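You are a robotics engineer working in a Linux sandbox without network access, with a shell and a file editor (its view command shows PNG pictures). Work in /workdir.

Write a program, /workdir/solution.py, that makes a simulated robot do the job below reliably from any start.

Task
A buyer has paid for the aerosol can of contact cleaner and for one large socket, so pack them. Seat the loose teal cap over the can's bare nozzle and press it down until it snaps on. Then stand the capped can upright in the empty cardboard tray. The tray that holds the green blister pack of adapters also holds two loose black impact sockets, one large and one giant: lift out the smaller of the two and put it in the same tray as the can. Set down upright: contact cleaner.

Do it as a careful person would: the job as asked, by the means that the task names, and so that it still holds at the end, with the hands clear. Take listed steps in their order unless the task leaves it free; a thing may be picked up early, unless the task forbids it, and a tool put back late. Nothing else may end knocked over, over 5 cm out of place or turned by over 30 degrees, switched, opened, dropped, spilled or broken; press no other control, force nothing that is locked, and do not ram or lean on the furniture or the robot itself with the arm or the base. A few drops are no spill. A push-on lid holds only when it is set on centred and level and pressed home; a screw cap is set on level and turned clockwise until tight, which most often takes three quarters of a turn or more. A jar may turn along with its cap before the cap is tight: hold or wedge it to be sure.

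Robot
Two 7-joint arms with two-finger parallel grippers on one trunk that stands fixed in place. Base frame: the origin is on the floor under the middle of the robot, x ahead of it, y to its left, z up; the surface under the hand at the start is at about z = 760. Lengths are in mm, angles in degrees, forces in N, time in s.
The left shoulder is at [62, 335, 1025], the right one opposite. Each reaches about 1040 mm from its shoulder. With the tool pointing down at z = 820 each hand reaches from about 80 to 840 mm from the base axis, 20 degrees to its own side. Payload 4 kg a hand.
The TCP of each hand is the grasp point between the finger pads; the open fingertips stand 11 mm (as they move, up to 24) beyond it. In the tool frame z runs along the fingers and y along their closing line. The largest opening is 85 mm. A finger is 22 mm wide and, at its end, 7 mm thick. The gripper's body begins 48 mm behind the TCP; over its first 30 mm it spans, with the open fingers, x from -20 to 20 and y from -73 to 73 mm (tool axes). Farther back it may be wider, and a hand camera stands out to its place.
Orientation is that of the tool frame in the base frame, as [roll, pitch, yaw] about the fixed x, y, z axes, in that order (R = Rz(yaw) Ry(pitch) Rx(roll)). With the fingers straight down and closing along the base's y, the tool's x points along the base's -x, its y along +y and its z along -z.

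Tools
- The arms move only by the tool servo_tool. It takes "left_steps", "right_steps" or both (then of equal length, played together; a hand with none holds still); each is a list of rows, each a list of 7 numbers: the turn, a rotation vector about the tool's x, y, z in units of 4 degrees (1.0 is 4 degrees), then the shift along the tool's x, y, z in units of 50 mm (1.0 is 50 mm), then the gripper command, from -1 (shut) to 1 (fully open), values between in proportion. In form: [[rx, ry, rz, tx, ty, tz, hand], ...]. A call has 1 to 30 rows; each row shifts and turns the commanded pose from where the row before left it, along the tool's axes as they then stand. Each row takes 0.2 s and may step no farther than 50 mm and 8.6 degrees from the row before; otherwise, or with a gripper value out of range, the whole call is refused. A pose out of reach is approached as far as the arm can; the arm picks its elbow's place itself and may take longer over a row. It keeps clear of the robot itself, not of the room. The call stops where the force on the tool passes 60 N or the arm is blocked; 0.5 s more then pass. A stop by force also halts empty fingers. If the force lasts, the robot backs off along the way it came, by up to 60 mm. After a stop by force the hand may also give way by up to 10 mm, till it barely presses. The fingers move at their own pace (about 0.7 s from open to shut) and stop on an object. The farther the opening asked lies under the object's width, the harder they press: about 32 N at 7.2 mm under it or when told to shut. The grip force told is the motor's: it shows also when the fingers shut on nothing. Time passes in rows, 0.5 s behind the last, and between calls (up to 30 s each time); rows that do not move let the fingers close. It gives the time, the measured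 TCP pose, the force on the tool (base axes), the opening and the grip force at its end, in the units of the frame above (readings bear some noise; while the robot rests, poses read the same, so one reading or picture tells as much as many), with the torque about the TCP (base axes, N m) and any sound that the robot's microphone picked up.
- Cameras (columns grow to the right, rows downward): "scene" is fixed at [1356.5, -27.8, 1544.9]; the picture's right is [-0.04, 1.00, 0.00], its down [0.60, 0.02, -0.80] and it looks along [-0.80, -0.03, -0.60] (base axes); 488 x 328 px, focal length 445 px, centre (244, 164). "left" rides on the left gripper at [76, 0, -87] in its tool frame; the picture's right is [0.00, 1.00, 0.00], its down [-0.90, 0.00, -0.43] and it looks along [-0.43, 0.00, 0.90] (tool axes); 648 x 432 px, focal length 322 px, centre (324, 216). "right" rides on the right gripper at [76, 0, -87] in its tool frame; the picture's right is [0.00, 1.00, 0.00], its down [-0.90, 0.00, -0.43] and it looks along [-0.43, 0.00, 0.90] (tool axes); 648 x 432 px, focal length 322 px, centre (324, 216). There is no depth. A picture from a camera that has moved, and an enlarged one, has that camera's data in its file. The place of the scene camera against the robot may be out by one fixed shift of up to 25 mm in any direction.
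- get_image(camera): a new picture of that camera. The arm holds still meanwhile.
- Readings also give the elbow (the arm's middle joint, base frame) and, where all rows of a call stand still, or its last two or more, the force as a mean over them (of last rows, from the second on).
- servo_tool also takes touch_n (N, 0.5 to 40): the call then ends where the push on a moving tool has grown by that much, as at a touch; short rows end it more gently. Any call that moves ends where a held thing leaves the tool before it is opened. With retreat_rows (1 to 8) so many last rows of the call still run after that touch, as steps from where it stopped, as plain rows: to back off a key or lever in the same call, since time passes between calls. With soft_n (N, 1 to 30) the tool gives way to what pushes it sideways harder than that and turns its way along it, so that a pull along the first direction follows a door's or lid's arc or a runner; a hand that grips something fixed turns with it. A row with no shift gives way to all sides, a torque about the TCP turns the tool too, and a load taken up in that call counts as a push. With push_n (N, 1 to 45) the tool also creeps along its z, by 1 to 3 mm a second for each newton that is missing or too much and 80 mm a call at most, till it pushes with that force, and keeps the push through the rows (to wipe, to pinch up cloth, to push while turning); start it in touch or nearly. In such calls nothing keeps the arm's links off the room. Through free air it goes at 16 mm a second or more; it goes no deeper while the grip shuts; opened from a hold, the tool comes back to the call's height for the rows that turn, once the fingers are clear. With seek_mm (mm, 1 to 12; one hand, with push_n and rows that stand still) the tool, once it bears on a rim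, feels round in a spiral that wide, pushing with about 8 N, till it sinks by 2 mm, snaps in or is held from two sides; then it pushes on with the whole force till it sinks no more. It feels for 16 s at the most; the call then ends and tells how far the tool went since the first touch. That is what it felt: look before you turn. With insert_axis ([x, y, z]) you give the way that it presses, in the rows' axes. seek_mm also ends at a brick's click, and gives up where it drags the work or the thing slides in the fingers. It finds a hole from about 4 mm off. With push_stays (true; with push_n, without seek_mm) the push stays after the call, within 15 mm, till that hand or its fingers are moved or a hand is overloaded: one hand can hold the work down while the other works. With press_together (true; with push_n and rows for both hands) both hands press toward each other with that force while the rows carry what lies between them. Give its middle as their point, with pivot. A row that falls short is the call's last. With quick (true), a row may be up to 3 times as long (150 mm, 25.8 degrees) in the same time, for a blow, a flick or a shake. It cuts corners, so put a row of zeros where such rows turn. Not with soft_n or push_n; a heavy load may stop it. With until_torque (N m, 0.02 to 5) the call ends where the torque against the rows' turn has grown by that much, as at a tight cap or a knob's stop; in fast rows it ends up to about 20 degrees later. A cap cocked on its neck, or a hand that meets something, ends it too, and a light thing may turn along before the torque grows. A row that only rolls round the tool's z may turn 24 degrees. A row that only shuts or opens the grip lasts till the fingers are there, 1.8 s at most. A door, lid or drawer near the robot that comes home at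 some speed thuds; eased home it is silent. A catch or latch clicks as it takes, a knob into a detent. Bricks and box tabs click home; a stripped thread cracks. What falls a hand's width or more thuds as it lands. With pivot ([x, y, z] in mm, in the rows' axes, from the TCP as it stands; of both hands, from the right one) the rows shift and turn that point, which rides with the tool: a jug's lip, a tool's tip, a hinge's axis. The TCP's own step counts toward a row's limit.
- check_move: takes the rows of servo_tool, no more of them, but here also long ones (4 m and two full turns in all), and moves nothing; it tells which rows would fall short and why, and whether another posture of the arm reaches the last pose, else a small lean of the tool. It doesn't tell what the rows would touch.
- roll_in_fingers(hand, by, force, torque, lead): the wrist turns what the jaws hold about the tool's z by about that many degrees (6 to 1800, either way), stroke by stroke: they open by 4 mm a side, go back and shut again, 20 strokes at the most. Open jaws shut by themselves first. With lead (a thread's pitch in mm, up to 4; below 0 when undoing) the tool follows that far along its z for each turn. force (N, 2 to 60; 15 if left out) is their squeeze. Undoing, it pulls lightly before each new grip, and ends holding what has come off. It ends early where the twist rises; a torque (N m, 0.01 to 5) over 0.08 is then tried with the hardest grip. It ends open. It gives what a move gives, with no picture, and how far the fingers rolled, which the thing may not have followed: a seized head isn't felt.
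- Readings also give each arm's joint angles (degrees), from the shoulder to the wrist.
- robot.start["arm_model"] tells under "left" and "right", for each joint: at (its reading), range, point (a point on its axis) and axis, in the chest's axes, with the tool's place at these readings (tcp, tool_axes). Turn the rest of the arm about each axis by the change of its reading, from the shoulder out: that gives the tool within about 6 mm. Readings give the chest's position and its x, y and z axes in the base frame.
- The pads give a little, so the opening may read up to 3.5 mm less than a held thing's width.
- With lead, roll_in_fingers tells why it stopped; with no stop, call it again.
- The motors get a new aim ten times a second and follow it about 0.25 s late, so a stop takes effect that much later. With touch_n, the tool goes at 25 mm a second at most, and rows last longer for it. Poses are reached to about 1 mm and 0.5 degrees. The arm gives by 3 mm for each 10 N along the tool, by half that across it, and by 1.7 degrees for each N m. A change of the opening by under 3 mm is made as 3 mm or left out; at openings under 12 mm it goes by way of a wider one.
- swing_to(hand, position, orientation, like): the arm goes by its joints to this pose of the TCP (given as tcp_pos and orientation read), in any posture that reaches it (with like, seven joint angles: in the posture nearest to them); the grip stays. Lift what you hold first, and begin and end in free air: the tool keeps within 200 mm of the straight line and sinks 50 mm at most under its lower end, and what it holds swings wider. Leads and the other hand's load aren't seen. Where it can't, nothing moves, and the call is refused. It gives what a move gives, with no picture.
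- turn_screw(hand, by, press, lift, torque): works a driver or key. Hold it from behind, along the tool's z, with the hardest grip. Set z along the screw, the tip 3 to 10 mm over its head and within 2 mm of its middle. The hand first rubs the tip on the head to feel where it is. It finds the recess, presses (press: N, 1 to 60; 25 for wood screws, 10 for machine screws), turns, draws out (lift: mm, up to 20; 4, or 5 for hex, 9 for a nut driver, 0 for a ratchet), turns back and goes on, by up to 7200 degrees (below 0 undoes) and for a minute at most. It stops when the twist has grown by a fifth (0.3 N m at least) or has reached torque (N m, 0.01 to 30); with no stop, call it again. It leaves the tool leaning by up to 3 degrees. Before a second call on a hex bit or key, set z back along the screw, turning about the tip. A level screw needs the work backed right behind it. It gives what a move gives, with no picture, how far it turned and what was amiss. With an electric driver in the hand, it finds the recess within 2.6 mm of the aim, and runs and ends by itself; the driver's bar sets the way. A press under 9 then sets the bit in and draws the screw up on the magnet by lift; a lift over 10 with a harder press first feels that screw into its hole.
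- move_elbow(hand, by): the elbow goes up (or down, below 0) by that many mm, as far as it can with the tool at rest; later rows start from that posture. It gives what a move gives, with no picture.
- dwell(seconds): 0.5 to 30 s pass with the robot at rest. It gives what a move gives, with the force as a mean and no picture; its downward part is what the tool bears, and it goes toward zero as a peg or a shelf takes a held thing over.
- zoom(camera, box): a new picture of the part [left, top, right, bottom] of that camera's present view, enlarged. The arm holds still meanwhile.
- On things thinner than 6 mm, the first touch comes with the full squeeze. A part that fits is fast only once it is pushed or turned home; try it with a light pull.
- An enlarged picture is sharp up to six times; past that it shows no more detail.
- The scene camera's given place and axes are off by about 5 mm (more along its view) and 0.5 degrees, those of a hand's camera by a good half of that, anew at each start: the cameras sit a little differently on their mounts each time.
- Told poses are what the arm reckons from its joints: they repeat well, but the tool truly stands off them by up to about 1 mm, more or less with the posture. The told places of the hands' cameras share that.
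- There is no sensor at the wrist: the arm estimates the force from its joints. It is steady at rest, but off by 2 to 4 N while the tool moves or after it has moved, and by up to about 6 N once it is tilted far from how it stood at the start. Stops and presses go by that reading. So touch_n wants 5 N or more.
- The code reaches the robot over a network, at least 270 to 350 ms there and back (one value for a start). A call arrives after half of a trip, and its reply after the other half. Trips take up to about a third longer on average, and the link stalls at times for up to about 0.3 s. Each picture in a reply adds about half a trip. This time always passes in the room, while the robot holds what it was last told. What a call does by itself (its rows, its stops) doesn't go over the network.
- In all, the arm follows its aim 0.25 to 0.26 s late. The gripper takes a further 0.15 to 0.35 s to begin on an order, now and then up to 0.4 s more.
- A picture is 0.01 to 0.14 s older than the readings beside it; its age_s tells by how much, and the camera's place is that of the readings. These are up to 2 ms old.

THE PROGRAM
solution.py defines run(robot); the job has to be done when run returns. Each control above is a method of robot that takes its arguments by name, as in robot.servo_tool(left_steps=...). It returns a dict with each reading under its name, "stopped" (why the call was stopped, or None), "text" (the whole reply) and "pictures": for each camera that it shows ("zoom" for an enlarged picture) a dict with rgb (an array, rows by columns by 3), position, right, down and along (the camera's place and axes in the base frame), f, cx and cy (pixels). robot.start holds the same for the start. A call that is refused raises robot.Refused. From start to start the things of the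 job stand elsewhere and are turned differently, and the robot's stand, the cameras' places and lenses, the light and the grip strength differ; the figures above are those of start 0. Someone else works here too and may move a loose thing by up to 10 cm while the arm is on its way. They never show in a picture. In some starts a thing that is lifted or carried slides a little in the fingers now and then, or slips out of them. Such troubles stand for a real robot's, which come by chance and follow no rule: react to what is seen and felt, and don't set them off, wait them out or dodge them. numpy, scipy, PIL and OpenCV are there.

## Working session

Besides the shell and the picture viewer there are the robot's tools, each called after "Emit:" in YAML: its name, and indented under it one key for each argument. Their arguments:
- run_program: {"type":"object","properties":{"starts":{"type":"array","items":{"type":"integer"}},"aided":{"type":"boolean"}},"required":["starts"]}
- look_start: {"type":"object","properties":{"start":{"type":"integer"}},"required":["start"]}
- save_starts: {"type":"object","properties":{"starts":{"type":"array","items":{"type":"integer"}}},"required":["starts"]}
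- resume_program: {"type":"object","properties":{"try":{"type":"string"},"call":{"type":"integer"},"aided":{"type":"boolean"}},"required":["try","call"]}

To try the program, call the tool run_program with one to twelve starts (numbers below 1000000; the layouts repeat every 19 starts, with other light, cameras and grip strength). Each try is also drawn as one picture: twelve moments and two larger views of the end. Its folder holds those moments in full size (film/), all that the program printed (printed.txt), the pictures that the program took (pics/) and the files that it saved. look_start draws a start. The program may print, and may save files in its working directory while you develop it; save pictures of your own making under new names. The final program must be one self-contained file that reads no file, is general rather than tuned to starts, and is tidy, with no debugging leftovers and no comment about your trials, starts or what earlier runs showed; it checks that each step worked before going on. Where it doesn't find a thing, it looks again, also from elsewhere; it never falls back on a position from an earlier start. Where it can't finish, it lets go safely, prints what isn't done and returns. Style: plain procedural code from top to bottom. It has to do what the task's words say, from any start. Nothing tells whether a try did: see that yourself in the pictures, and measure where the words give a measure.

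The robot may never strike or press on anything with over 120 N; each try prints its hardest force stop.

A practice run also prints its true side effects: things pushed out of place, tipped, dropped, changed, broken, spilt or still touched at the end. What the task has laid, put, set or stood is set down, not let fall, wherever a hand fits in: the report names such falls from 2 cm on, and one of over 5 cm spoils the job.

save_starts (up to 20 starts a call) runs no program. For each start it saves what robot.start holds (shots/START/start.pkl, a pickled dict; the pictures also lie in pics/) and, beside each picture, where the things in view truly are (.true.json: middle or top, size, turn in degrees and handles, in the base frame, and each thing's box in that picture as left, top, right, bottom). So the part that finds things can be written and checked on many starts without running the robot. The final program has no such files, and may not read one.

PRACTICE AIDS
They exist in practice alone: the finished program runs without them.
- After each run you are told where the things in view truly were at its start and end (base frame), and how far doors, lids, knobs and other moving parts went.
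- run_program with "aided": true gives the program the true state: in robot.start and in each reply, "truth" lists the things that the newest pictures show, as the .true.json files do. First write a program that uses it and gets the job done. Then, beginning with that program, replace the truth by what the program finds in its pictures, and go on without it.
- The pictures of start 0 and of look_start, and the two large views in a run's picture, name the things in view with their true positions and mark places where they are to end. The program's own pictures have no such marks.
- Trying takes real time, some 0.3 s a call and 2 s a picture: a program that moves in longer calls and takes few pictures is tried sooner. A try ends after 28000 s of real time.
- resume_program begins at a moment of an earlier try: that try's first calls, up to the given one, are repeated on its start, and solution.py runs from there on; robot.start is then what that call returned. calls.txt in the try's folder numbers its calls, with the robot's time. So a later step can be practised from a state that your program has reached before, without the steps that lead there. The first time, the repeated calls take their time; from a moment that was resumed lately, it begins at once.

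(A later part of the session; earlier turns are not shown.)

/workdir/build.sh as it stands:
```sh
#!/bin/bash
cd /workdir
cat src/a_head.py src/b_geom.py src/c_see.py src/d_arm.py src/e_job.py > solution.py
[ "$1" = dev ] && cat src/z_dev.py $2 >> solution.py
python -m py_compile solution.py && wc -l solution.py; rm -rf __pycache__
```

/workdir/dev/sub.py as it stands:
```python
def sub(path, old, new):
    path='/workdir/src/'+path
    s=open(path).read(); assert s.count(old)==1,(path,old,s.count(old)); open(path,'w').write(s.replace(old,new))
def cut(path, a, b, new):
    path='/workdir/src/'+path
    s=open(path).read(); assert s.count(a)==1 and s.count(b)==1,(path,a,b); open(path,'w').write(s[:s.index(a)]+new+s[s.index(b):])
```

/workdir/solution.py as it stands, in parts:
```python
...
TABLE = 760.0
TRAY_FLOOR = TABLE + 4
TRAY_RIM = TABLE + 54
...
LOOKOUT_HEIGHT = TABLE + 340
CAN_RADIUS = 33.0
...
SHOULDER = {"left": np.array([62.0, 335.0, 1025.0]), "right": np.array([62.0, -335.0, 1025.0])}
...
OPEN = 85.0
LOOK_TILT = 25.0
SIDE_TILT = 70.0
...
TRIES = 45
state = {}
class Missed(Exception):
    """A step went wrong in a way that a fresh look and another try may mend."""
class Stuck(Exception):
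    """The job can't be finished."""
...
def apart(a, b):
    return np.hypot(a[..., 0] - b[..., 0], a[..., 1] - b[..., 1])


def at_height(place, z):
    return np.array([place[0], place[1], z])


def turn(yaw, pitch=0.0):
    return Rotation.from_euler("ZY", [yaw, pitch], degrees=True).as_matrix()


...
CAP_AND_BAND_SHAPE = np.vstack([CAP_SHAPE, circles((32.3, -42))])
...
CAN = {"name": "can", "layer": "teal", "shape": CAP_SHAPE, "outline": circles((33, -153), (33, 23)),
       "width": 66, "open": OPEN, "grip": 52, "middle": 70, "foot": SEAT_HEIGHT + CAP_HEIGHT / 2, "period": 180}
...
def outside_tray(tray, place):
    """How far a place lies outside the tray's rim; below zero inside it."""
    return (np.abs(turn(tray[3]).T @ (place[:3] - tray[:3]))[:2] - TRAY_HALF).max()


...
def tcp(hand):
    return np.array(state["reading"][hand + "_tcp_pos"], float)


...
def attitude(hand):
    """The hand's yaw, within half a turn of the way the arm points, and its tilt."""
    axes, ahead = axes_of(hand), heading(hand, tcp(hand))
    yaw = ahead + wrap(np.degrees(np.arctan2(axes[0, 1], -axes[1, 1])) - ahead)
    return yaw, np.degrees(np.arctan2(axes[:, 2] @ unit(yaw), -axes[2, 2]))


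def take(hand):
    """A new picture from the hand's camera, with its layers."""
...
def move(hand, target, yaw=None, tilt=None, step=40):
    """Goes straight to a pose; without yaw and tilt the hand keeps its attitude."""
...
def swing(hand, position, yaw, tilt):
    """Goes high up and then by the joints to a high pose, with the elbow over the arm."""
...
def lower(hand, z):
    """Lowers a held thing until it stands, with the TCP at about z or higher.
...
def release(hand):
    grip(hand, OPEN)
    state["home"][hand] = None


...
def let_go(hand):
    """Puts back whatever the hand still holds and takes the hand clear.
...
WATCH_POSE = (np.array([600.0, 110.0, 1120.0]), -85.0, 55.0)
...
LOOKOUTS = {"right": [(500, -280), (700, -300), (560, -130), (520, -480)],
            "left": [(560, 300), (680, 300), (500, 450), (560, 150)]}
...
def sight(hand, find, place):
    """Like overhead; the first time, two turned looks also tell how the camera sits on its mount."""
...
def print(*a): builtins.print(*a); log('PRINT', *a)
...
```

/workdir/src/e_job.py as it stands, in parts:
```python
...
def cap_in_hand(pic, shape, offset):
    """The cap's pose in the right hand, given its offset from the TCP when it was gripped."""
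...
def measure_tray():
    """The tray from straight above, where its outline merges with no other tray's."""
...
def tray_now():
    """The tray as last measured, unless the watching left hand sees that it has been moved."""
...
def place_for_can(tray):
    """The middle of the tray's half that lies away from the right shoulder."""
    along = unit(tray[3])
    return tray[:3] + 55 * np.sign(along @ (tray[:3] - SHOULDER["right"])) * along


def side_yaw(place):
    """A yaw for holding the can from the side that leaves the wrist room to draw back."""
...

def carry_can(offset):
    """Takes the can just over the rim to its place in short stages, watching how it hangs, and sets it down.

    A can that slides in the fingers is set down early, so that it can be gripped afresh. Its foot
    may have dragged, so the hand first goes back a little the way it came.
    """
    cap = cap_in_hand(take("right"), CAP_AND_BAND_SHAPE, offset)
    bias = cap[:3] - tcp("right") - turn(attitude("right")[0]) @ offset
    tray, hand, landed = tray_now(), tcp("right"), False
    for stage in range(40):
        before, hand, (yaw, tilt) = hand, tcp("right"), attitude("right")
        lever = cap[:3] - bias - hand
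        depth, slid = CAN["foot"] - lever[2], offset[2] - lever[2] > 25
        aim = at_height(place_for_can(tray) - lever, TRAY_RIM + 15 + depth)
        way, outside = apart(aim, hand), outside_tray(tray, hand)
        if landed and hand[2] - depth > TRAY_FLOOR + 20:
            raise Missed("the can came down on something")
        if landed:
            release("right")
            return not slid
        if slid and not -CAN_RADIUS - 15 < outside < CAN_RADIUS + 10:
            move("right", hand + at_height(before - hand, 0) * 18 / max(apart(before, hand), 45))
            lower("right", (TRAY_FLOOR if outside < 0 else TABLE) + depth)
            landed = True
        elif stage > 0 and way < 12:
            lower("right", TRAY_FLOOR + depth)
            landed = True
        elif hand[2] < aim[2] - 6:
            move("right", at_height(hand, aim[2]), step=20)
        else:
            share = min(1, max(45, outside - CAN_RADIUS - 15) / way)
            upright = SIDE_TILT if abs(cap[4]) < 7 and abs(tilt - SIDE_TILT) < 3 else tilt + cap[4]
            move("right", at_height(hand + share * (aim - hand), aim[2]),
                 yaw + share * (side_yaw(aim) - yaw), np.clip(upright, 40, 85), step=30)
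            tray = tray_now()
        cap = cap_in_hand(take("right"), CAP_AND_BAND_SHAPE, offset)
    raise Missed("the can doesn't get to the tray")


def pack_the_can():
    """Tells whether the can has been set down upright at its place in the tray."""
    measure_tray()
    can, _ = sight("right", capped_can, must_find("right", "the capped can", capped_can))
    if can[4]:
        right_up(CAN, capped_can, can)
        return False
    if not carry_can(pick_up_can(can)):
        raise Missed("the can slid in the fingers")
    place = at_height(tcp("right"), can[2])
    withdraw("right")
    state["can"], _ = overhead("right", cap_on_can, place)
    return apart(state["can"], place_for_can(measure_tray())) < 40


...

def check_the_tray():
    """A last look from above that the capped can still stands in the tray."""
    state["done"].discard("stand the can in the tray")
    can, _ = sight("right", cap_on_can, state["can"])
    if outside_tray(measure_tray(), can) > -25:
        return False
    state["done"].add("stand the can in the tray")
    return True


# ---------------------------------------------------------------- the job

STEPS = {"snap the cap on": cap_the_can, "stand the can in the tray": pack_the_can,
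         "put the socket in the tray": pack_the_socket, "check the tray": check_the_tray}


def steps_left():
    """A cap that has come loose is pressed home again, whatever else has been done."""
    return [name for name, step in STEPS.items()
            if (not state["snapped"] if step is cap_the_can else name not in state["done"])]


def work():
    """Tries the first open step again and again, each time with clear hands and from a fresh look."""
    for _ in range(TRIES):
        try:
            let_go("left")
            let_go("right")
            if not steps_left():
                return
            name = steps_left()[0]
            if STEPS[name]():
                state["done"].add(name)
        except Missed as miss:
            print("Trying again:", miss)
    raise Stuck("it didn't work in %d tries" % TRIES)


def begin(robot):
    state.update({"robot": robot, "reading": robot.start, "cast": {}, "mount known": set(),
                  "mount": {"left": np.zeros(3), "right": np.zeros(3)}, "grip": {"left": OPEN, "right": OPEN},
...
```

```bash
cd /workdir && cat > /tmp/ed.py <<'EOF'
import sys; sys.path.insert(0,'dev')
from sub import *
cut('e_job.py','def carry_can(offset):','def pack_the_can():',
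'''def carry_can(offset):
    """Takes the can just over the rim to its place in short stages, watching how it hangs, and sets it down.

    Tells whether the grip held all the way. A can that slides in the fingers is set down early, to be
    gripped afresh; its foot may have dragged, so the hand first goes back a little the way it came.
    """
    cap = cap_in_hand(take("right"), CAP_AND_BAND_SHAPE, offset)
    bias = cap[:3] - tcp("right") - turn(attitude("right")[0]) @ offset
    tray, here, landed = tray_now(), tcp("right"), False
    for stage in range(40):
        before, here, (yaw, tilt) = here, tcp("right"), attitude("right")
        lever = cap[:3] - bias - here
        depth, slid = CAN["foot"] - lever[2], offset[2] - lever[2] > 25
        aim = at_height(place_for_can(tray) - lever, TRAY_RIM + 15 + depth)
        way, outside = apart(aim, here), outside_tray(tray, here)
        if landed:
            if here[2] - depth > TRAY_FLOOR + 20:
                raise Missed("the can came down on something")
            release("right")
            return not slid
        if slid and not -CAN_RADIUS - 15 < outside < CAN_RADIUS + 10:
            move("right", here + at_height(before - here, 0) * 18 / max(apart(before, here), 45))
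            lower("right", (TRAY_FLOOR if outside < 0 else TABLE) + depth)
            landed = True
        elif stage > 0 and way < 12:
            lower("right", TRAY_FLOOR + depth)
            landed = True
        elif here[2] < aim[2] - 6:
            move("right", at_height(here, aim[2]), step=20)
        else:
            share = min(1, max(45, outside - CAN_RADIUS - 15) / way)
            upright = SIDE_TILT if abs(cap[4]) < 7 and abs(tilt - SIDE_TILT) < 3 else tilt + cap[4]
            move("right", at_height(here + share * (aim - here), aim[2]),
                 yaw + share * (side_yaw(aim) - yaw), np.clip(upright, 40, 85), step=30)
            tray = tray_now()
        cap = cap_in_hand(take("right"), CAP_AND_BAND_SHAPE, offset)
    raise Missed("the can doesn't get to the tray")


''')
s=open('src/e_job.py').read()
s=s[:s.index('def check_the_tray():')]+'''def check_the_tray():
    """A last look from above that the capped can still stands in the tray; if not, it is packed again."""
    state["done"].discard(pack_the_can)
    can, _ = sight("right", cap_on_can, state["can"])
    if outside_tray(measure_tray(), can) > -25:
        return False
    state["done"].add(pack_the_can)
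    return True


# ---------------------------------------------------------------- the job

STEPS = {cap_the_can: "snap the cap on", pack_the_can: "stand the can in the tray",
         pack_the_socket: "put the socket in the tray", check_the_tray: "check the tray"}


def steps_left():
    """A cap that has come loose is pressed home again, whatever else has been done."""
    return [step for step in STEPS if not (state["snapped"] if step is cap_the_can else step in state["done"])]


def begin(robot):
    state.update({"robot": robot, "reading": robot.start, "cast": {}, "mount known": set(),
                  "mount": {"left": np.zeros(3), "right": np.zeros(3)}, "grip": {"left": OPEN, "right": OPEN},
                  "home": {"left": None, "right": None}, "handled": set(), "blocked": [], "false sightings": [],
                  "vain searches": 0, "snapped": False, "nearest x": None, "tray": None, "can": None,
                  "spot": None, "lifted out": False, "laid": None, "rightings left": 14, "done": set()})


def work(mishaps):
    """Tries the first open step again and again, each time with clear hands and from a fresh look."""
    for _ in range(TRIES):
        try:
            let_go("left")
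            let_go("right")
            if not steps_left():
                return
            step = steps_left()[0]
            if step():
                state["done"].add(step)
        except mishaps as mishap:
            print("Trying again:", mishap)
    raise Stuck("it didn't work in %d tries" % TRIES)


def run(robot):
    begin(robot)
    mishaps = (Missed, robot.Refused, ValueError, cv2.error)
    try:
        swing("right", at_height(LOOKOUTS["right"][0], LOOKOUT_HEIGHT), 0, LOOK_TILT)
        swing("left", *WATCH_POSE)
        take("left")
        work(mishaps)
        print("Done: the capped can and the large socket stand in the tray.")
    except (Stuck, *mishaps) as trouble:
        for hand in SHOULDER:
            try:
                let_go(hand)
            except mishaps:
                print("The %s hand couldn't be cleared." % hand)
        print("Stopped: %s. Not done: %s." % (trouble, "; ".join(STEPS[step] for step in steps_left())))
'''
open('src/e_job.py','w').write(s)
EOF
python /tmp/ed.py && ./build.sh && awk 'length>120' solution.py; python -m pyflakes solution.py 2>&1 | head; grep -nE "truth|pickle|open\(|log\(" solution.py; sed -n '/capping the can/,/^def place_for_can/p' solution.py
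```

```text
1313 solution.py
python3.13: No module named pyflakes
216:    layers = {"light": light, "dark": -2 * np.log(light + 0.05), "teal": teal, "card": card,
# ---------------------------------------------------------------- capping the can

def cap_on_bench(pic, near=None):
    return find_cap(pic, TABLE)


def cap_on_can(pic, near=None):
    cap = find_cap(pic, TABLE + SEAT_HEIGHT)
    in_tray = cap is not None and state["tray"] is not None and outside_tray(state["tray"], cap) < 0
    return find_cap(pic, TRAY_FLOOR + SEAT_HEIGHT) if in_tray else cap


def cap_anywhere(pic, near=None):
    cap = cap_on_can(pic)
    if cap is None:
        cap = find_fallen_cap(pic) if "cap" in state["handled"] else cap_on_bench(pic)
    return cap


def gauge_camera(pic, cap):
    """The cap's apparent size tells how far the right camera sits along its view from its given place."""
    sized, _ = fit_outline(pic, "teal", CAP_SHAPE, cap, [0, 1, 2], (6, 3))
    state["mount"]["right"][2] += np.clip(sized[2] - cap[2], -10, 10)


def cap_in_hand(pic, shape, offset):
    """The cap's pose in the right hand, given its offset from the TCP when it was gripped."""
    yaw = attitude("right")[0]
    pose = find_close_cap(pic, shape, np.r_[tcp("right") + turn(yaw) @ offset, yaw, 0])
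    if pose is None:
        check_held("right")
        raise Missed("the held thing isn't seen in the fingers")
    return pose


def line_up_cap(offset, can):
    """Brings the held cap level over the nozzle; returns how far its middle is above the TCP."""
    for _ in range(6):
        yaw = heading("right", can)
        rise("right")
        move("right", at_height(can, TRAVEL_HEIGHT + 10) - 62 * unit(yaw), yaw, 0, step=25)
        pic = take("right")
        cap = cap_in_hand(pic, SQUEEZED_CAP_SHAPE, offset)
        valve = find_valve(pic, can)
        if valve is None or apart(valve, can) > 20:
            can = find_bare_can(take("left")) if valve is None else valve
            if can is None:
                break
            continue
        pitch = cap[4] if abs(cap[4]) > 7 else 0.0
        lever = turn(yaw, -pitch) @ turn(yaw).T @ (cap[:3] - tcp("right"))
        move("right", at_height(valve, TABLE + CAN_HEIGHT + 12 + CAP_HEIGHT / 2) - lever, yaw, pitch, step=20)
        can = find_bare_can(take("left"))
        if can is None or apart(can, valve) < 20:
            return lever[2]
    raise Missed("the can isn't where it was seen")


def press_cap_home(above_tcp):
    """Seats the held cap with a light touch, then grips harder and presses.

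    The press is short, since fingertips that slide down past the cap's rim would pull it off again.
    """
    seated = TABLE + SEAT_HEIGHT + CAP_HEIGHT / 2 - above_tcp
    if not feel_down("right", seated - 16, 7) or tcp("right")[2] > seated + 12:
        raise Missed("the cap doesn't sit down on the can")
    state["home"]["right"] = None
    if not state["snapped"]:
        grip("right", 55)
        feel_down("right", tcp("right")[2] - 13, 26, step=2)
    release("right")


def press_with_fingertips(cap):
    """Presses on the middle of a cap that sits on the can. One that then lies right down is home."""
    yaw, tilt = heading("right", cap), least_tilt("right", cap)
    on_top = cap[:3] + [0, 0, CAP["foot"]] - 23 * tool_axes(yaw, tilt)[:, 2]
    grip("right", 14)
    travel("right", on_top + [0, 0, 30], yaw, tilt)
    if feel_down("right", on_top[2] - 20, 30, step=2) and abs(tcp("right")[2] - on_top[2]) < 5:
        state["snapped"] = True
    move("right", on_top + [0, 0, 30])


def cap_the_can():
    """Tells whether the cap has snapped on."""
    cap, pic = sight("right", cap_anywhere, must_find("right", "the cap", cap_anywhere))
    if "cap" not in state["handled"]:
        state["nearest x"] = cap[0]
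        gauge_camera(pic, cap)
    if cap[2] > TABLE + SEAT_HEIGHT:
        press_with_fingertips(cap)
        return state["snapped"]
    can = find_bare_can(take("left"))
    if can is None:
        can = must_find("right", "the can", find_bare_can)
    if cap[4]:
        right_up(CAP, cap_anywhere, cap, can)
        return False
    pick_from_above("right", CAP, cap_on_bench, cap, pic, 0, can)
    press_cap_home(line_up_cap(np.array([0, 0, cap[2] - tcp("right")[2]]), can))
    return state["snapped"]


# ---------------------------------------------------------------- standing the can in the tray

def capped_can(pic, near=None):
    can = cap_on_can(pic)
    return find_fallen_can(pic) if can is None else can


def empty_tray(pic):
    return find_tray(pic, (750, -300), 300, range(-90, 90, 15), 0.93)


def measure_tray():
    """The tray from straight above, where its outline merges with no other tray's."""
    first = state["tray"] is None
    seen_at = near = must_find("right", "the empty tray", empty_tray) if first else state["tray"]
    for _ in range(3):
        pic = look_from("right", near[:3] - 80 * unit(heading("right", near)))
        yaws = np.arange(-90, 90, 15) if first else near[3] + np.arange(-30, 31, 15)
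        tray = find_tray(pic, near, 132, yaws, 0.9 if first else 0.7)
        if tray is None:
            break
        if apart(tray, near) < 25:
            state["tray"] = tray
            return tray
        near = tray
    if first:
        state["false sightings"].append(seen_at)
        raise Missed("the tray isn't where it was seen")
    return state["tray"]


def tray_now():
    """The tray as last measured, unless the watching left hand sees that it has been moved."""
    pic, last = take("left"), state["tray"]
    _, support = fit_outline(pic, "card", TRAY_SHAPE, last, [0, 1, 3], (8, 6))
    if support < 0.55:
        tray = find_tray(pic, last, 132, last[3] + np.array([-15, 0, 15]), 0.55, max(0.55, support + 0.2))
        if tray is not None and apart(tray, last) > 20 and abs(tray[3] - last[3]) < 35:
            state["tray"] = tray
    return state["tray"]


def place_for_can(tray):
```

Emit:
run_program:
  starts: [1000,1001,1002,1003,1004,1005,1006,1007,1008,1009]
  aided: false

```text
start 1000: the program ran to its end; ended at 296 s after 154 calls; force stops 0; side effects: none; picture: runs/034_start1000/film.png
truly, at the start (base frame, mm): contact cleaner can middle [658.0, -130.0, 841.0], turned 12.0 degrees; sold tray top [800.0, -310.0, 764.0], turned -90.0 degrees; large impact socket middle [637.0, 275.0, 792.0], turned -52.0 degrees; socket middle [468.0, 111.0, 794.0], turned -21.0 degrees; impact socket middle [480.0, 36.0, 794.0], turned -34.0 degrees; socket middle [537.0, 130.0, 796.0], turned -86.0 degrees; sliding t-bar middle [604.0, 184.0, 838.0], turned 175.0 degrees; sliding head middle [617.0, 183.0, 838.0], slid to 0.0 (shut -171.0, open 197.0); impact socket middle [570.0, 55.0, 796.0], turned -4.0 degrees;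 impact socket middle [597.0, 116.0, 795.0], turned -17.0 degrees; lid middle [510.0, -300.0, 783.0], turned -90.0 degrees; heavy socket tray middle [601.0, 69.0, 790.0], turned -90.0 degrees; drive adapter middle [687.0, 151.0, 827.0], turned -6.0 degrees; impact socket middle [648.0, 136.0, 790.0], turned -59.0 degrees; impact socket middle [663.0, 24.0, 794.0], turned -57.0 degrees; impact socket middle [687.0, 86.0, 794.0], turned -26.0 degrees
truly, at the end (base frame, mm): contact cleaner can middle [859.0, -313.0, 844.0], turned -26.0 degrees; sold tray top [800.0, -310.0, 764.0], turned -90.0 degrees; large impact socket middle [724.0, -271.0, 792.0], turned 80.0 degrees; lid middle [859.0, -313.0, 916.0], turned -118.0 degrees; sliding head middle [617.0, 183.0, 838.0], slid to 0.0 (shut -171.0, open 197.0); sliding t-bar middle [604.0, 184.0, 838.0], turned 175.0 degrees; drive adapter middle [687.0, 151.0, 827.0], turned -6.0 degrees; impact socket middle [597.0, 116.0, 795.0], turned -17.0 degrees; impact socket middle [570.0, 55.0, 796.0], turned -4.0 degrees; socket middle [537.0, 130.0, 796.0], turned -86.0 degrees; impact socket middle [648.0, 136.0, 790.0], turned -59.0 degrees; impact socket middle [687.0, 86.0, 794.0], turned -26.0 degrees; sold tray middle [800.0, -310.0, 787.0], turned -90.0 degrees; impact socket middle [663.0, 24.0, 794.0], turned -57.0 degrees; drive adapter middle [726.0, 163.0, 810.0], turned -77.0 degrees; heavy socket tray middle [601.0, 69.0, 790.0], turned -90.0 degrees
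truly, parts that move: sliding head slides from -171 (shut) to 197 (open) mm: 0 at the start, 0 to 0 on the way, 0 at the end
Trying again: the held thing slipped out
Done: the capped can and the large socket stand in the tray.

start 1001: the program ran to its end; ended at 239 s after 133 calls; force stops 0; side effects: none; picture: runs/034_start1001/film.png
truly, at the start (base frame, mm): contact cleaner can middle [410.0, -85.0, 841.0], turned -79.0 degrees; sold tray top [750.0, -260.0, 764.0], turned -90.0 degrees; large impact socket middle [587.0, 325.0, 792.0], turned -52.0 degrees; impact socket middle [430.0, 86.0, 794.0], turned -34.0 degrees; socket middle [418.0, 161.0, 794.0], turned -21.0 degrees; sliding t-bar middle [554.0, 234.0, 838.0], turned 175.0 degrees; socket middle [487.0, 180.0, 796.0], turned -86.0 degrees; impact socket middle [520.0, 105.0, 796.0], turned -4.0 degrees; sliding head middle [567.0, 233.0, 838.0], slid to 0.0 (shut -171.0, open 197.0); impact socket middle [547.0, 166.0, 795.0], turned -17.0 degrees; drive adapter middle [637.0, 201.0, 827.0], turned -6.0 degrees; heavy socket tray middle [551.0, 118.0, 790.0], turned -90.0 degrees; impact socket middle [613.0, 74.0, 794.0], turned -57.0 degrees; impact socket middle [598.0, 186.0, 790.0], turned -59.0 degrees; impact socket middle [637.0, 136.0, 794.0], turned -26.0 degrees; extension bar middle [594.0, 222.0, 774.0], turned 178.0 degrees
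truly, at the end (base frame, mm): contact cleaner can middle [808.0, -262.0, 844.0], turned -155.0 degrees; sold tray top [750.0, -260.0, 764.0], turned -90.0 degrees; large impact socket middle [672.0, -220.0, 792.0], turned 96.0 degrees; lid middle [808.0, -262.0, 916.0], turned -140.0 degrees; drive adapter middle [637.0, 201.0, 827.0], turned -6.0 degrees; sliding t-bar middle [554.0, 234.0, 838.0], turned 175.0 degrees; impact socket middle [613.0, 74.0, 794.0], turned -57.0 degrees; impact socket middle [637.0, 136.0, 794.0], turned -26.0 degrees; impact socket middle [520.0, 105.0, 796.0], turned -4.0 degrees; impact socket middle [547.0, 166.0, 795.0], turned -17.0 degrees; sold tray middle [750.0, -260.0, 787.0], turned -90.0 degrees; impact socket middle [598.0, 186.0, 790.0], turned -59.0 degrees; drive adapter middle [676.0, 213.0, 810.0], turned -77.0 degrees; impact socket middle [699.0, 63.0, 794.0], turned -71.0 degrees; impact socket middle [707.0, 130.0, 791.0], turned -55.0 degrees; impact socket middle [679.0, 174.0, 789.0], turned -77.0 degrees
truly, parts that move: sliding head slides from -171 (shut) to 197 (open) mm: 0 at the start, 0 to 0 on the way, 0 at the end
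Done: the capped can and the large socket stand in the tray.

start 1002: the program ran to its end; ended at 258 s after 148 calls; force stops 0; side effects: none; picture: runs/034_start1002/film.png
truly, at the start (base frame, mm): contact cleaner can middle [475.0, -216.0, 841.0], turned 101.0 degrees; sold tray top [750.0, -360.0, 764.0], turned -90.0 degrees; large impact socket middle [587.0, 225.0, 792.0], turned -52.0 degrees; sliding t-bar middle [554.0, 134.0, 838.0], turned 175.0 degrees; sliding head middle [567.0, 133.0, 838.0], slid to 0.0 (shut -171.0, open 197.0); impact socket middle [430.0, -14.0, 794.0], turned -34.0 degrees; impact socket middle [520.0, 5.0, 796.0], turned -4.0 degrees; socket middle [487.0, 80.0, 796.0], turned -86.0 degrees; socket middle [418.0, 61.0, 794.0], turned -21.0 degrees; impact socket middle [547.0, 66.0, 795.0], turned -17.0 degrees; lid middle [460.0, -350.0, 783.0], turned -90.0 degrees; drive adapter middle [637.0, 101.0, 827.0], turned -6.0 degrees; impact socket middle [613.0, -26.0, 794.0], turned -57.0 degrees; heavy socket tray middle [551.0, 19.0, 790.0], turned -90.0 degrees; impact socket middle [598.0, 86.0, 790.0], turned -59.0 degrees; impact socket middle [637.0, 36.0, 794.0], turned -26.0 degrees
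truly, at the end (base frame, mm): contact cleaner can middle [806.0, -359.0, 844.0], turned 38.0 degrees; sold tray top [750.0, -360.0, 764.0], turned -90.0 degrees; large impact socket middle [670.0, -400.0, 792.0], turned -118.0 degrees; lid middle [806.0, -359.0, 916.0], turned -163.0 degrees; sliding head middle [567.0, 133.0, 838.0], slid to 0.0 (shut -171.0, open 197.0); sliding t-bar middle [554.0, 134.0, 838.0], turned 175.0 degrees; drive adapter middle [637.0, 101.0, 827.0], turned -6.0 degrees; drive adapter middle [676.0, 113.0, 810.0], turned -77.0 degrees; impact socket middle [598.0, 86.0, 790.0], turned -59.0 degrees; impact socket middle [547.0, 66.0, 795.0], turned -17.0 degrees; impact socket middle [637.0, 36.0, 794.0], turned -26.0 degrees; sold tray middle [750.0, -360.0, 787.0], turned -90.0 degrees; flat screwdriver middle [867.0, 186.0, 873.0], turned 3.0 degrees; impact socket middle [679.0, 74.0, 789.0], turned -77.0 degrees; socket middle [487.0, 80.0, 796.0], turned -86.0 degrees; flat screwdriver middle [847.0, 182.0, 841.0], turned 3.0 degrees
truly, parts that move: sliding head slides from -171 (shut) to 197 (open) mm: 0 at the start, 0 to 0 on the way, 0 at the end
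Trying again: the fingers didn't get hold of the socket
Done: the capped can and the large socket stand in the tray.

start 1003: the program ran to its end; ended at 248 s after 140 calls; force stops 0; side effects: none; picture: runs/034_start1003/film.png
truly, at the start (base frame, mm): contact cleaner can middle [436.0, -146.0, 841.0], turned 27.0 degrees; sold tray top [750.0, -310.0, 764.0], turned -90.0 degrees; large impact socket middle [587.0, 275.0, 792.0], turned -52.0 degrees; impact socket middle [430.0, 36.0, 794.0], turned -34.0 degrees; sliding t-bar middle [554.0, 184.0, 838.0], turned 175.0 degrees; socket middle [418.0, 111.0, 794.0], turned -21.0 degrees; impact socket middle [520.0, 55.0, 796.0], turned -4.0 degrees; socket middle [487.0, 130.0, 796.0], turned -86.0 degrees; sliding head middle [567.0, 183.0, 838.0], slid to 0.0 (shut -171.0, open 197.0); impact socket middle [547.0, 116.0, 795.0], turned -17.0 degrees; heavy socket tray middle [551.0, 68.0, 790.0], turned -90.0 degrees; drive adapter middle [637.0, 151.0, 827.0], turned -6.0 degrees; impact socket middle [613.0, 24.0, 794.0], turned -57.0 degrees; impact socket middle [598.0, 136.0, 790.0], turned -59.0 degrees; impact socket middle [637.0, 86.0, 794.0], turned -26.0 degrees; extension bar middle [594.0, 172.0, 774.0], turned 178.0 degrees
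truly, at the end (base frame, mm): contact cleaner can middle [806.0, -311.0, 844.0], turned -48.0 degrees; sold tray top [750.0, -310.0, 764.0], turned -90.0 degrees; large impact socket middle [671.0, -272.0, 792.0], turned 90.0 degrees; lid middle [806.0, -311.0, 916.0], turned -144.0 degrees; sliding head middle [567.0, 183.0, 838.0], slid to 0.0 (shut -171.0, open 197.0); sliding t-bar middle [554.0, 184.0, 838.0], turned 175.0 degrees; drive adapter middle [637.0, 151.0, 827.0], turned -6.0 degrees; impact socket middle [637.0, 86.0, 794.0], turned -26.0 degrees; impact socket middle [547.0, 116.0, 795.0], turned -17.0 degrees; drive adapter middle [676.0, 163.0, 810.0], turned -77.0 degrees; impact socket middle [598.0, 136.0, 790.0], turned -59.0 degrees; impact socket middle [613.0, 24.0, 794.0], turned -57.0 degrees; impact socket middle [520.0, 55.0, 796.0], turned -4.0 degrees; sold tray middle [750.0, -310.0, 787.0], turned -90.0 degrees; impact socket middle [679.0, 124.0, 789.0], turned -77.0 degrees; socket middle [487.0, 130.0, 796.0], turned -86.0 degrees
truly, parts that move: sliding head slides from -171 (shut) to 197 (open) mm: 0 at the start, 0 to 0 on the way, 0 at the end
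Trying again: the socket isn't where it was seen
Done: the capped can and the large socket stand in the tray.

start 1004: the program ran to its end; ended at 236 s after 130 calls; force stops 0; side effects: none; picture: runs/034_start1004/film.png
truly, at the start (base frame, mm): contact cleaner can middle [559.0, -142.0, 841.0], turned -89.0 degrees; sold tray top [800.0, -260.0, 764.0], turned -90.0 degrees; large impact socket middle [637.0, 325.0, 792.0], turned -52.0 degrees; lid middle [510.0, -250.0, 783.0], turned -90.0 degrees; impact socket middle [480.0, 86.0, 794.0], turned -34.0 degrees; socket middle [468.0, 161.0, 794.0], turned -21.0 degrees; impact socket middle [570.0, 105.0, 796.0], turned -4.0 degrees; socket middle [537.0, 180.0, 796.0], turned -86.0 degrees; sliding t-bar middle [604.0, 234.0, 838.0], turned 175.0 degrees; impact socket middle [597.0, 166.0, 795.0], turned -17.0 degrees; sliding head middle [617.0, 233.0, 838.0], slid to 0.0 (shut -171.0, open 197.0)
truly, at the end (base frame, mm): contact cleaner can middle [855.0, -261.0, 844.0], turned -140.0 degrees; sold tray top [800.0, -260.0, 764.0], turned -90.0 degrees; large impact socket middle [720.0, -220.0, 792.0], turned 92.0 degrees; lid middle [855.0, -261.0, 916.0], turned -140.0 degrees; sliding head middle [617.0, 233.0, 838.0], slid to 0.0 (shut -171.0, open 197.0); sliding t-bar middle [604.0, 234.0, 838.0], turned 175.0 degrees; impact socket middle [570.0, 105.0, 796.0], turned -4.0 degrees; impact socket middle [597.0, 166.0, 795.0], turned -17.0 degrees; impact socket middle [663.0, 74.0, 794.0], turned -57.0 degrees; socket middle [537.0, 180.0, 796.0], turned -86.0 degrees; impact socket middle [687.0, 136.0, 794.0], turned -26.0 degrees; sold tray middle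 [800.0, -260.0, 787.0], turned -90.0 degrees; impact socket middle [648.0, 186.0, 790.0], turned -59.0 degrees; impact socket middle [480.0, 86.0, 794.0], turned -34.0 degrees; heavy socket tray middle [601.0, 118.0, 790.0], turned -90.0 degrees; socket middle [468.0, 161.0, 794.0], turned -21.0 degrees
truly, parts that move: sliding head slides from -171 (shut) to 197 (open) mm: 0 at the start, 0 to 0 on the way, 0 at the end
Done: the capped can and the large socket stand in the tray.

start 1005: the program ran to its end; ended at 263 s after 148 calls; force stops 0; side effects: none; picture: runs/034_start1005/film.png
truly, at the start (base frame, mm): contact cleaner can middle [485.0, -230.0, 841.0], turned -159.0 degrees; sold tray top [800.0, -360.0, 764.0], turned -90.0 degrees; large impact socket middle [637.0, 225.0, 792.0], turned -52.0 degrees; lid middle [510.0, -350.0, 783.0], turned -90.0 degrees; socket middle [468.0, 61.0, 794.0], turned -21.0 degrees; impact socket middle [480.0, -14.0, 794.0], turned -34.0 degrees; sliding t-bar middle [604.0, 134.0, 838.0], turned 175.0 degrees; socket middle [537.0, 80.0, 796.0], turned -86.0 degrees; sliding head middle [617.0, 133.0, 838.0], slid to 0.0 (shut -171.0, open 197.0); impact socket middle [570.0, 5.0, 796.0], turned -4.0 degrees; impact socket middle [597.0, 66.0, 795.0], turned -17.0 degrees; drive adapter middle [687.0, 101.0, 827.0], turned -6.0 degrees; heavy socket tray middle [601.0, 18.0, 790.0], turned -90.0 degrees; impact socket middle [648.0, 86.0, 790.0], turned -59.0 degrees; impact socket middle [663.0, -26.0, 794.0], turned -57.0 degrees; impact socket middle [687.0, 36.0, 794.0], turned -26.0 degrees
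truly, at the end (base frame, mm): contact cleaner can middle [855.0, -361.0, 844.0], turned 140.0 degrees; sold tray top [800.0, -360.0, 764.0], turned -90.0 degrees; large impact socket middle [720.0, -400.0, 792.0], turned 19.0 degrees; lid middle [855.0, -361.0, 916.0], turned -106.0 degrees; sliding head middle [617.0, 133.0, 838.0], slid to 0.0 (shut -171.0, open 197.0); sliding t-bar middle [604.0, 134.0, 838.0], turned 175.0 degrees; drive adapter middle [687.0, 101.0, 827.0], turned -6.0 degrees; impact socket middle [597.0, 66.0, 795.0], turned -17.0 degrees; socket middle [537.0, 80.0, 796.0], turned -86.0 degrees; impact socket middle [648.0, 86.0, 790.0], turned -59.0 degrees; sold tray middle [800.0, -360.0, 787.0], turned -90.0 degrees; impact socket middle [570.0, 5.0, 796.0], turned -4.0 degrees; drive adapter middle [726.0, 113.0, 810.0], turned -77.0 degrees; impact socket middle [687.0, 36.0, 794.0], turned -26.0 degrees; extension bar middle [644.0, 122.0, 774.0], turned 178.0 degrees; socket middle [468.0, 61.0, 794.0], turned -21.0 degrees
truly, parts that move: sliding head slides from -171 (shut) to 197 (open) mm: 0 at the start, 0 to 0 on the way, 0 at the end
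Trying again: the fingers didn't get hold of the socket
Done: the capped can and the large socket stand in the tray.

start 1006: the program ran to its end; ended at 614 s after 299 calls; force stops 0; side effects: socket large tipped; socket large on the floor; picture: runs/034_start1006/film.png
truly, at the start (base frame, mm): contact cleaner can middle [616.0, -212.0, 841.0], turned 135.0 degrees; sold tray top [850.0, -360.0, 764.0], turned -90.0 degrees; large impact socket middle [687.0, 225.0, 792.0], turned -52.0 degrees; sliding t-bar middle [654.0, 134.0, 838.0], turned 175.0 degrees; socket middle [518.0, 61.0, 794.0], turned -21.0 degrees; sliding head middle [667.0, 133.0, 838.0], slid to 0.0 (shut -171.0, open 197.0); socket middle [587.0, 80.0, 796.0], turned -86.0 degrees; impact socket middle [530.0, -14.0, 794.0], turned -34.0 degrees; impact socket middle [620.0, 5.0, 796.0], turned -4.0 degrees; impact socket middle [647.0, 66.0, 795.0], turned -17.0 degrees; drive adapter middle [737.0, 101.0, 827.0], turned -6.0 degrees; heavy socket tray middle [651.0, 18.0, 790.0], turned -90.0 degrees; impact socket middle [698.0, 86.0, 790.0], turned -59.0 degrees; impact socket middle [713.0, -26.0, 794.0], turned -57.0 degrees; impact socket middle [737.0, 36.0, 794.0], turned -26.0 degrees; extension bar middle [694.0, 122.0, 774.0], turned 178.0 degrees
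truly, at the end (base frame, mm): contact cleaner can middle [907.0, -359.0, 844.0], turned 96.0 degrees; sold tray top [850.0, -360.0, 764.0], turned -90.0 degrees; large impact socket middle [-291.0, -184.0, 30.0], turned -61.0 degrees; sliding t-bar middle [654.0, 134.0, 838.0], turned 175.0 degrees; sliding head middle [667.0, 133.0, 838.0], slid to 0.0 (shut -171.0, open 197.0); socket middle [587.0, 80.0, 796.0], turned -86.0 degrees; socket middle [518.0, 61.0, 794.0], turned -21.0 degrees; giant impact socket middle [611.0, 264.0, 806.0], turned -122.0 degrees; drive adapter middle [737.0, 101.0, 827.0], turned -6.0 degrees; impact socket middle [647.0, 66.0, 795.0], turned -17.0 degrees; impact socket middle [620.0, 5.0, 796.0], turned -4.0 degrees; impact socket middle [698.0, 86.0, 790.0], turned -59.0 degrees; impact socket middle [530.0, -14.0, 794.0], turned -34.0 degrees; extension bar middle [694.0, 122.0, 774.0], turned 178.0 degrees; impact socket tray middle [669.0, 298.0, 804.0], turned -90.0 degrees; heavy socket tray middle [651.0, 18.0, 790.0], turned -90.0 degrees
truly, parts that move: sliding head slides from -171 (shut) to 197 (open) mm: 0 at the start, 0 to 0 on the way, 0 at the end; pliers handle turns from 0 (shut) to 32 (open) degrees: 13 at the start, 13 to 13 on the way, 13 at the end; clear pliers case lid turns from 0 (shut) to 170 (open) degrees: -0 at the start, -0 to -0 on the way, -0 at the end
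Trying again: the can slid in the fingers
Trying again: the held thing slipped out
Trying again: the held thing slipped out
Trying again: the thing isn't where it was seen
Trying again: the thing isn't where it was seen
Trying again: the thing isn't where it was seen
Trying again: the thing isn't where it was seen
Trying again: the large socket isn't to be seen
Trying again: the large socket isn't to be seen
Stopped: the large socket isn't to be seen. Not done: put the socket in the tray; check the tray.

start 1007: the program ran to its end; ended at 233 s after 132 calls; force stops 0; side effects: none; picture: runs/034_start1007/film.png
truly, at the start (base frame, mm): contact cleaner can middle [451.0, -196.0, 841.0], turned 96.0 degrees; sold tray top [800.0, -310.0, 764.0], turned -90.0 degrees; large impact socket middle [637.0, 275.0, 792.0], turned -52.0 degrees; lid middle [510.0, -300.0, 783.0], turned -90.0 degrees; impact socket middle [480.0, 36.0, 794.0], turned -34.0 degrees; socket middle [468.0, 111.0, 794.0], turned -21.0 degrees; impact socket middle [570.0, 55.0, 796.0], turned -4.0 degrees; socket middle [537.0, 130.0, 796.0], turned -86.0 degrees; sliding t-bar middle [604.0, 184.0, 838.0], turned 175.0 degrees; sliding head middle [617.0, 183.0, 838.0], slid to 0.0 (shut -171.0, open 197.0); impact socket middle [597.0, 116.0, 795.0], turned -17.0 degrees; heavy socket tray middle [601.0, 68.0, 790.0], turned -90.0 degrees; drive adapter middle [687.0, 151.0, 827.0], turned -6.0 degrees; impact socket middle [663.0, 24.0, 794.0], turned -57.0 degrees; impact socket middle [648.0, 136.0, 790.0], turned -59.0 degrees; impact socket middle [687.0, 86.0, 794.0], turned -26.0 degrees
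truly, at the end (base frame, mm): contact cleaner can middle [848.0, -307.0, 844.0], turned 30.0 degrees; sold tray top [800.0, -310.0, 764.0], turned -90.0 degrees; large impact socket middle [723.0, -351.0, 792.0], turned 79.0 degrees; lid middle [848.0, -307.0, 916.0], turned -126.0 degrees; sliding head middle [617.0, 183.0, 838.0], slid to 0.0 (shut -171.0, open 197.0); sliding t-bar middle [604.0, 184.0, 838.0], turned 175.0 degrees; drive adapter middle [687.0, 151.0, 827.0], turned -6.0 degrees; impact socket middle [597.0, 116.0, 795.0], turned -17.0 degrees; impact socket middle [570.0, 55.0, 796.0], turned -4.0 degrees; socket middle [537.0, 130.0, 796.0], turned -86.0 degrees; impact socket middle [648.0, 136.0, 790.0], turned -59.0 degrees; sold tray middle [800.0, -310.0, 787.0], turned -90.0 degrees; impact socket middle [687.0, 86.0, 794.0], turned -26.0 degrees; impact socket middle [663.0, 24.0, 794.0], turned -57.0 degrees; drive adapter middle [726.0, 163.0, 810.0], turned -77.0 degrees; heavy socket tray middle [601.0, 68.0, 790.0], turned -90.0 degrees
truly, parts that move: sliding head slides from -171 (shut) to 197 (open) mm: 0 at the start, 0 to 0 on the way, 0 at the end
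Done: the capped can and the large socket stand in the tray.

start 1008: the program ran to its end; ended at 236 s after 130 calls; force stops 0; side effects: none; picture: runs/034_start1008/film.png
truly, at the start (base frame, mm): contact cleaner can middle [457.0, -213.0, 841.0], turned -17.0 degrees; sold tray top [750.0, -310.0, 764.0], turned -90.0 degrees; large impact socket middle [587.0, 275.0, 792.0], turned -52.0 degrees; lid middle [460.0, -300.0, 783.0], turned -90.0 degrees; socket middle [418.0, 111.0, 794.0], turned -21.0 degrees; impact socket middle [430.0, 36.0, 794.0], turned -34.0 degrees; socket middle [487.0, 130.0, 796.0], turned -86.0 degrees; sliding t-bar middle [554.0, 184.0, 838.0], turned 175.0 degrees; impact socket middle [520.0, 55.0, 796.0], turned -4.0 degrees; sliding head middle [567.0, 183.0, 838.0], slid to 0.0 (shut -171.0, open 197.0); impact socket middle [547.0, 116.0, 795.0], turned -17.0 degrees; heavy socket tray middle [551.0, 68.0, 790.0], turned -90.0 degrees; drive adapter middle [637.0, 151.0, 827.0], turned -6.0 degrees; impact socket middle [598.0, 136.0, 790.0], turned -59.0 degrees; impact socket middle [613.0, 24.0, 794.0], turned -57.0 degrees
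truly, at the end (base frame, mm): contact cleaner can middle [803.0, -309.0, 844.0], turned -78.0 degrees; sold tray top [750.0, -310.0, 764.0], turned -90.0 degrees; large impact socket middle [673.0, -270.0, 792.0], turned -99.0 degrees; lid middle [803.0, -309.0, 916.0], turned -97.0 degrees; sliding head middle [567.0, 183.0, 838.0], slid to 0.0 (shut -171.0, open 197.0); sliding t-bar middle [554.0, 184.0, 838.0], turned 175.0 degrees; drive adapter middle [637.0, 151.0, 827.0], turned -6.0 degrees; impact socket middle [637.0, 86.0, 794.0], turned -26.0 degrees; impact socket middle [547.0, 116.0, 795.0], turned -17.0 degrees; drive adapter middle [676.0, 163.0, 810.0], turned -77.0 degrees; impact socket middle [598.0, 136.0, 790.0], turned -59.0 degrees; impact socket middle [613.0, 24.0, 794.0], turned -57.0 degrees; sold tray middle [750.0, -310.0, 787.0], turned -90.0 degrees; impact socket middle [520.0, 55.0, 796.0], turned -4.0 degrees; impact socket middle [679.0, 124.0, 789.0], turned -77.0 degrees; socket middle [487.0, 130.0, 796.0], turned -86.0 degrees
truly, parts that move: sliding head slides from -171 (shut) to 197 (open) mm: 0 at the start, 0 to 0 on the way, 0 at the end
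Done: the capped can and the large socket stand in the tray.

start 1009: the program ran to its end; ended at 250 s after 134 calls; force stops 0; side effects: none; picture: runs/034_start1009/film.png
truly, at the start (base frame, mm): contact cleaner can middle [499.0, -78.0, 841.0], turned 40.0 degrees; sold tray top [800.0, -260.0, 764.0], turned -90.0 degrees; large impact socket middle [637.0, 325.0, 792.0], turned -52.0 degrees; lid middle [510.0, -250.0, 783.0], turned -90.0 degrees; impact socket middle [480.0, 86.0, 794.0], turned -34.0 degrees; socket middle [468.0, 161.0, 794.0], turned -21.0 degrees; socket middle [537.0, 180.0, 796.0], turned -86.0 degrees; impact socket middle [570.0, 105.0, 796.0], turned -4.0 degrees; sliding t-bar middle [604.0, 234.0, 838.0], turned 175.0 degrees; sliding head middle [617.0, 233.0, 838.0], slid to 0.0 (shut -171.0, open 197.0); impact socket middle [597.0, 166.0, 795.0], turned -17.0 degrees; heavy socket tray middle [601.0, 118.0, 790.0], turned -90.0 degrees; drive adapter middle [687.0, 201.0, 827.0], turned -6.0 degrees; impact socket middle [663.0, 74.0, 794.0], turned -57.0 degrees; impact socket middle [648.0, 186.0, 790.0], turned -59.0 degrees; impact socket middle [687.0, 136.0, 794.0], turned -26.0 degrees
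truly, at the end (base frame, mm): contact cleaner can middle [857.0, -262.0, 844.0], turned -24.0 degrees; sold tray top [800.0, -260.0, 764.0], turned -90.0 degrees; large impact socket middle [722.0, -220.0, 792.0], turned 90.0 degrees; lid middle [857.0, -262.0, 916.0], turned -134.0 degrees; sliding head middle [617.0, 233.0, 838.0], slid to 0.0 (shut -171.0, open 197.0); sliding t-bar middle [604.0, 234.0, 838.0], turned 175.0 degrees; drive adapter middle [687.0, 201.0, 827.0], turned -6.0 degrees; impact socket middle [570.0, 105.0, 796.0], turned -4.0 degrees; impact socket middle [597.0, 166.0, 795.0], turned -17.0 degrees; impact socket middle [663.0, 74.0, 794.0], turned -57.0 degrees; socket middle [537.0, 180.0, 796.0], turned -86.0 degrees; impact socket middle [687.0, 136.0, 794.0], turned -26.0 degrees; sold tray middle [800.0, -260.0, 787.0], turned -90.0 degrees; impact socket middle [648.0, 186.0, 790.0], turned -59.0 degrees; impact socket middle [480.0, 86.0, 794.0], turned -34.0 degrees; heavy socket tray middle [601.0, 118.0, 790.0], turned -90.0 degrees
truly, parts that move: sliding head slides from -171 (shut) to 197 (open) mm: 0 at the start, 0 to 0 on the way, 0 at the end
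Done: the capped can and the large socket stand in the tray.
```

```bash
cd /workdir && cp solution.py final_v1.py && rm -rf src_v4 && cp -r src src_v4 && ls runs/034_start1006 runs/034_start1006/film | tr '\n' ' '; ./build.sh dev
```

```text
runs/034_start1006: calls.txt film film.png pics printed.txt solution.py  runs/034_start1006/film: 00_0s.png 01_27s.png 02_57s.png 03_83s.png 04_110s.png 05_144s.png 06_192s.png 07_247s.png 08_311s.png 09_386s.png 10_516s.png 11_614s.png 1369 solution.py
```

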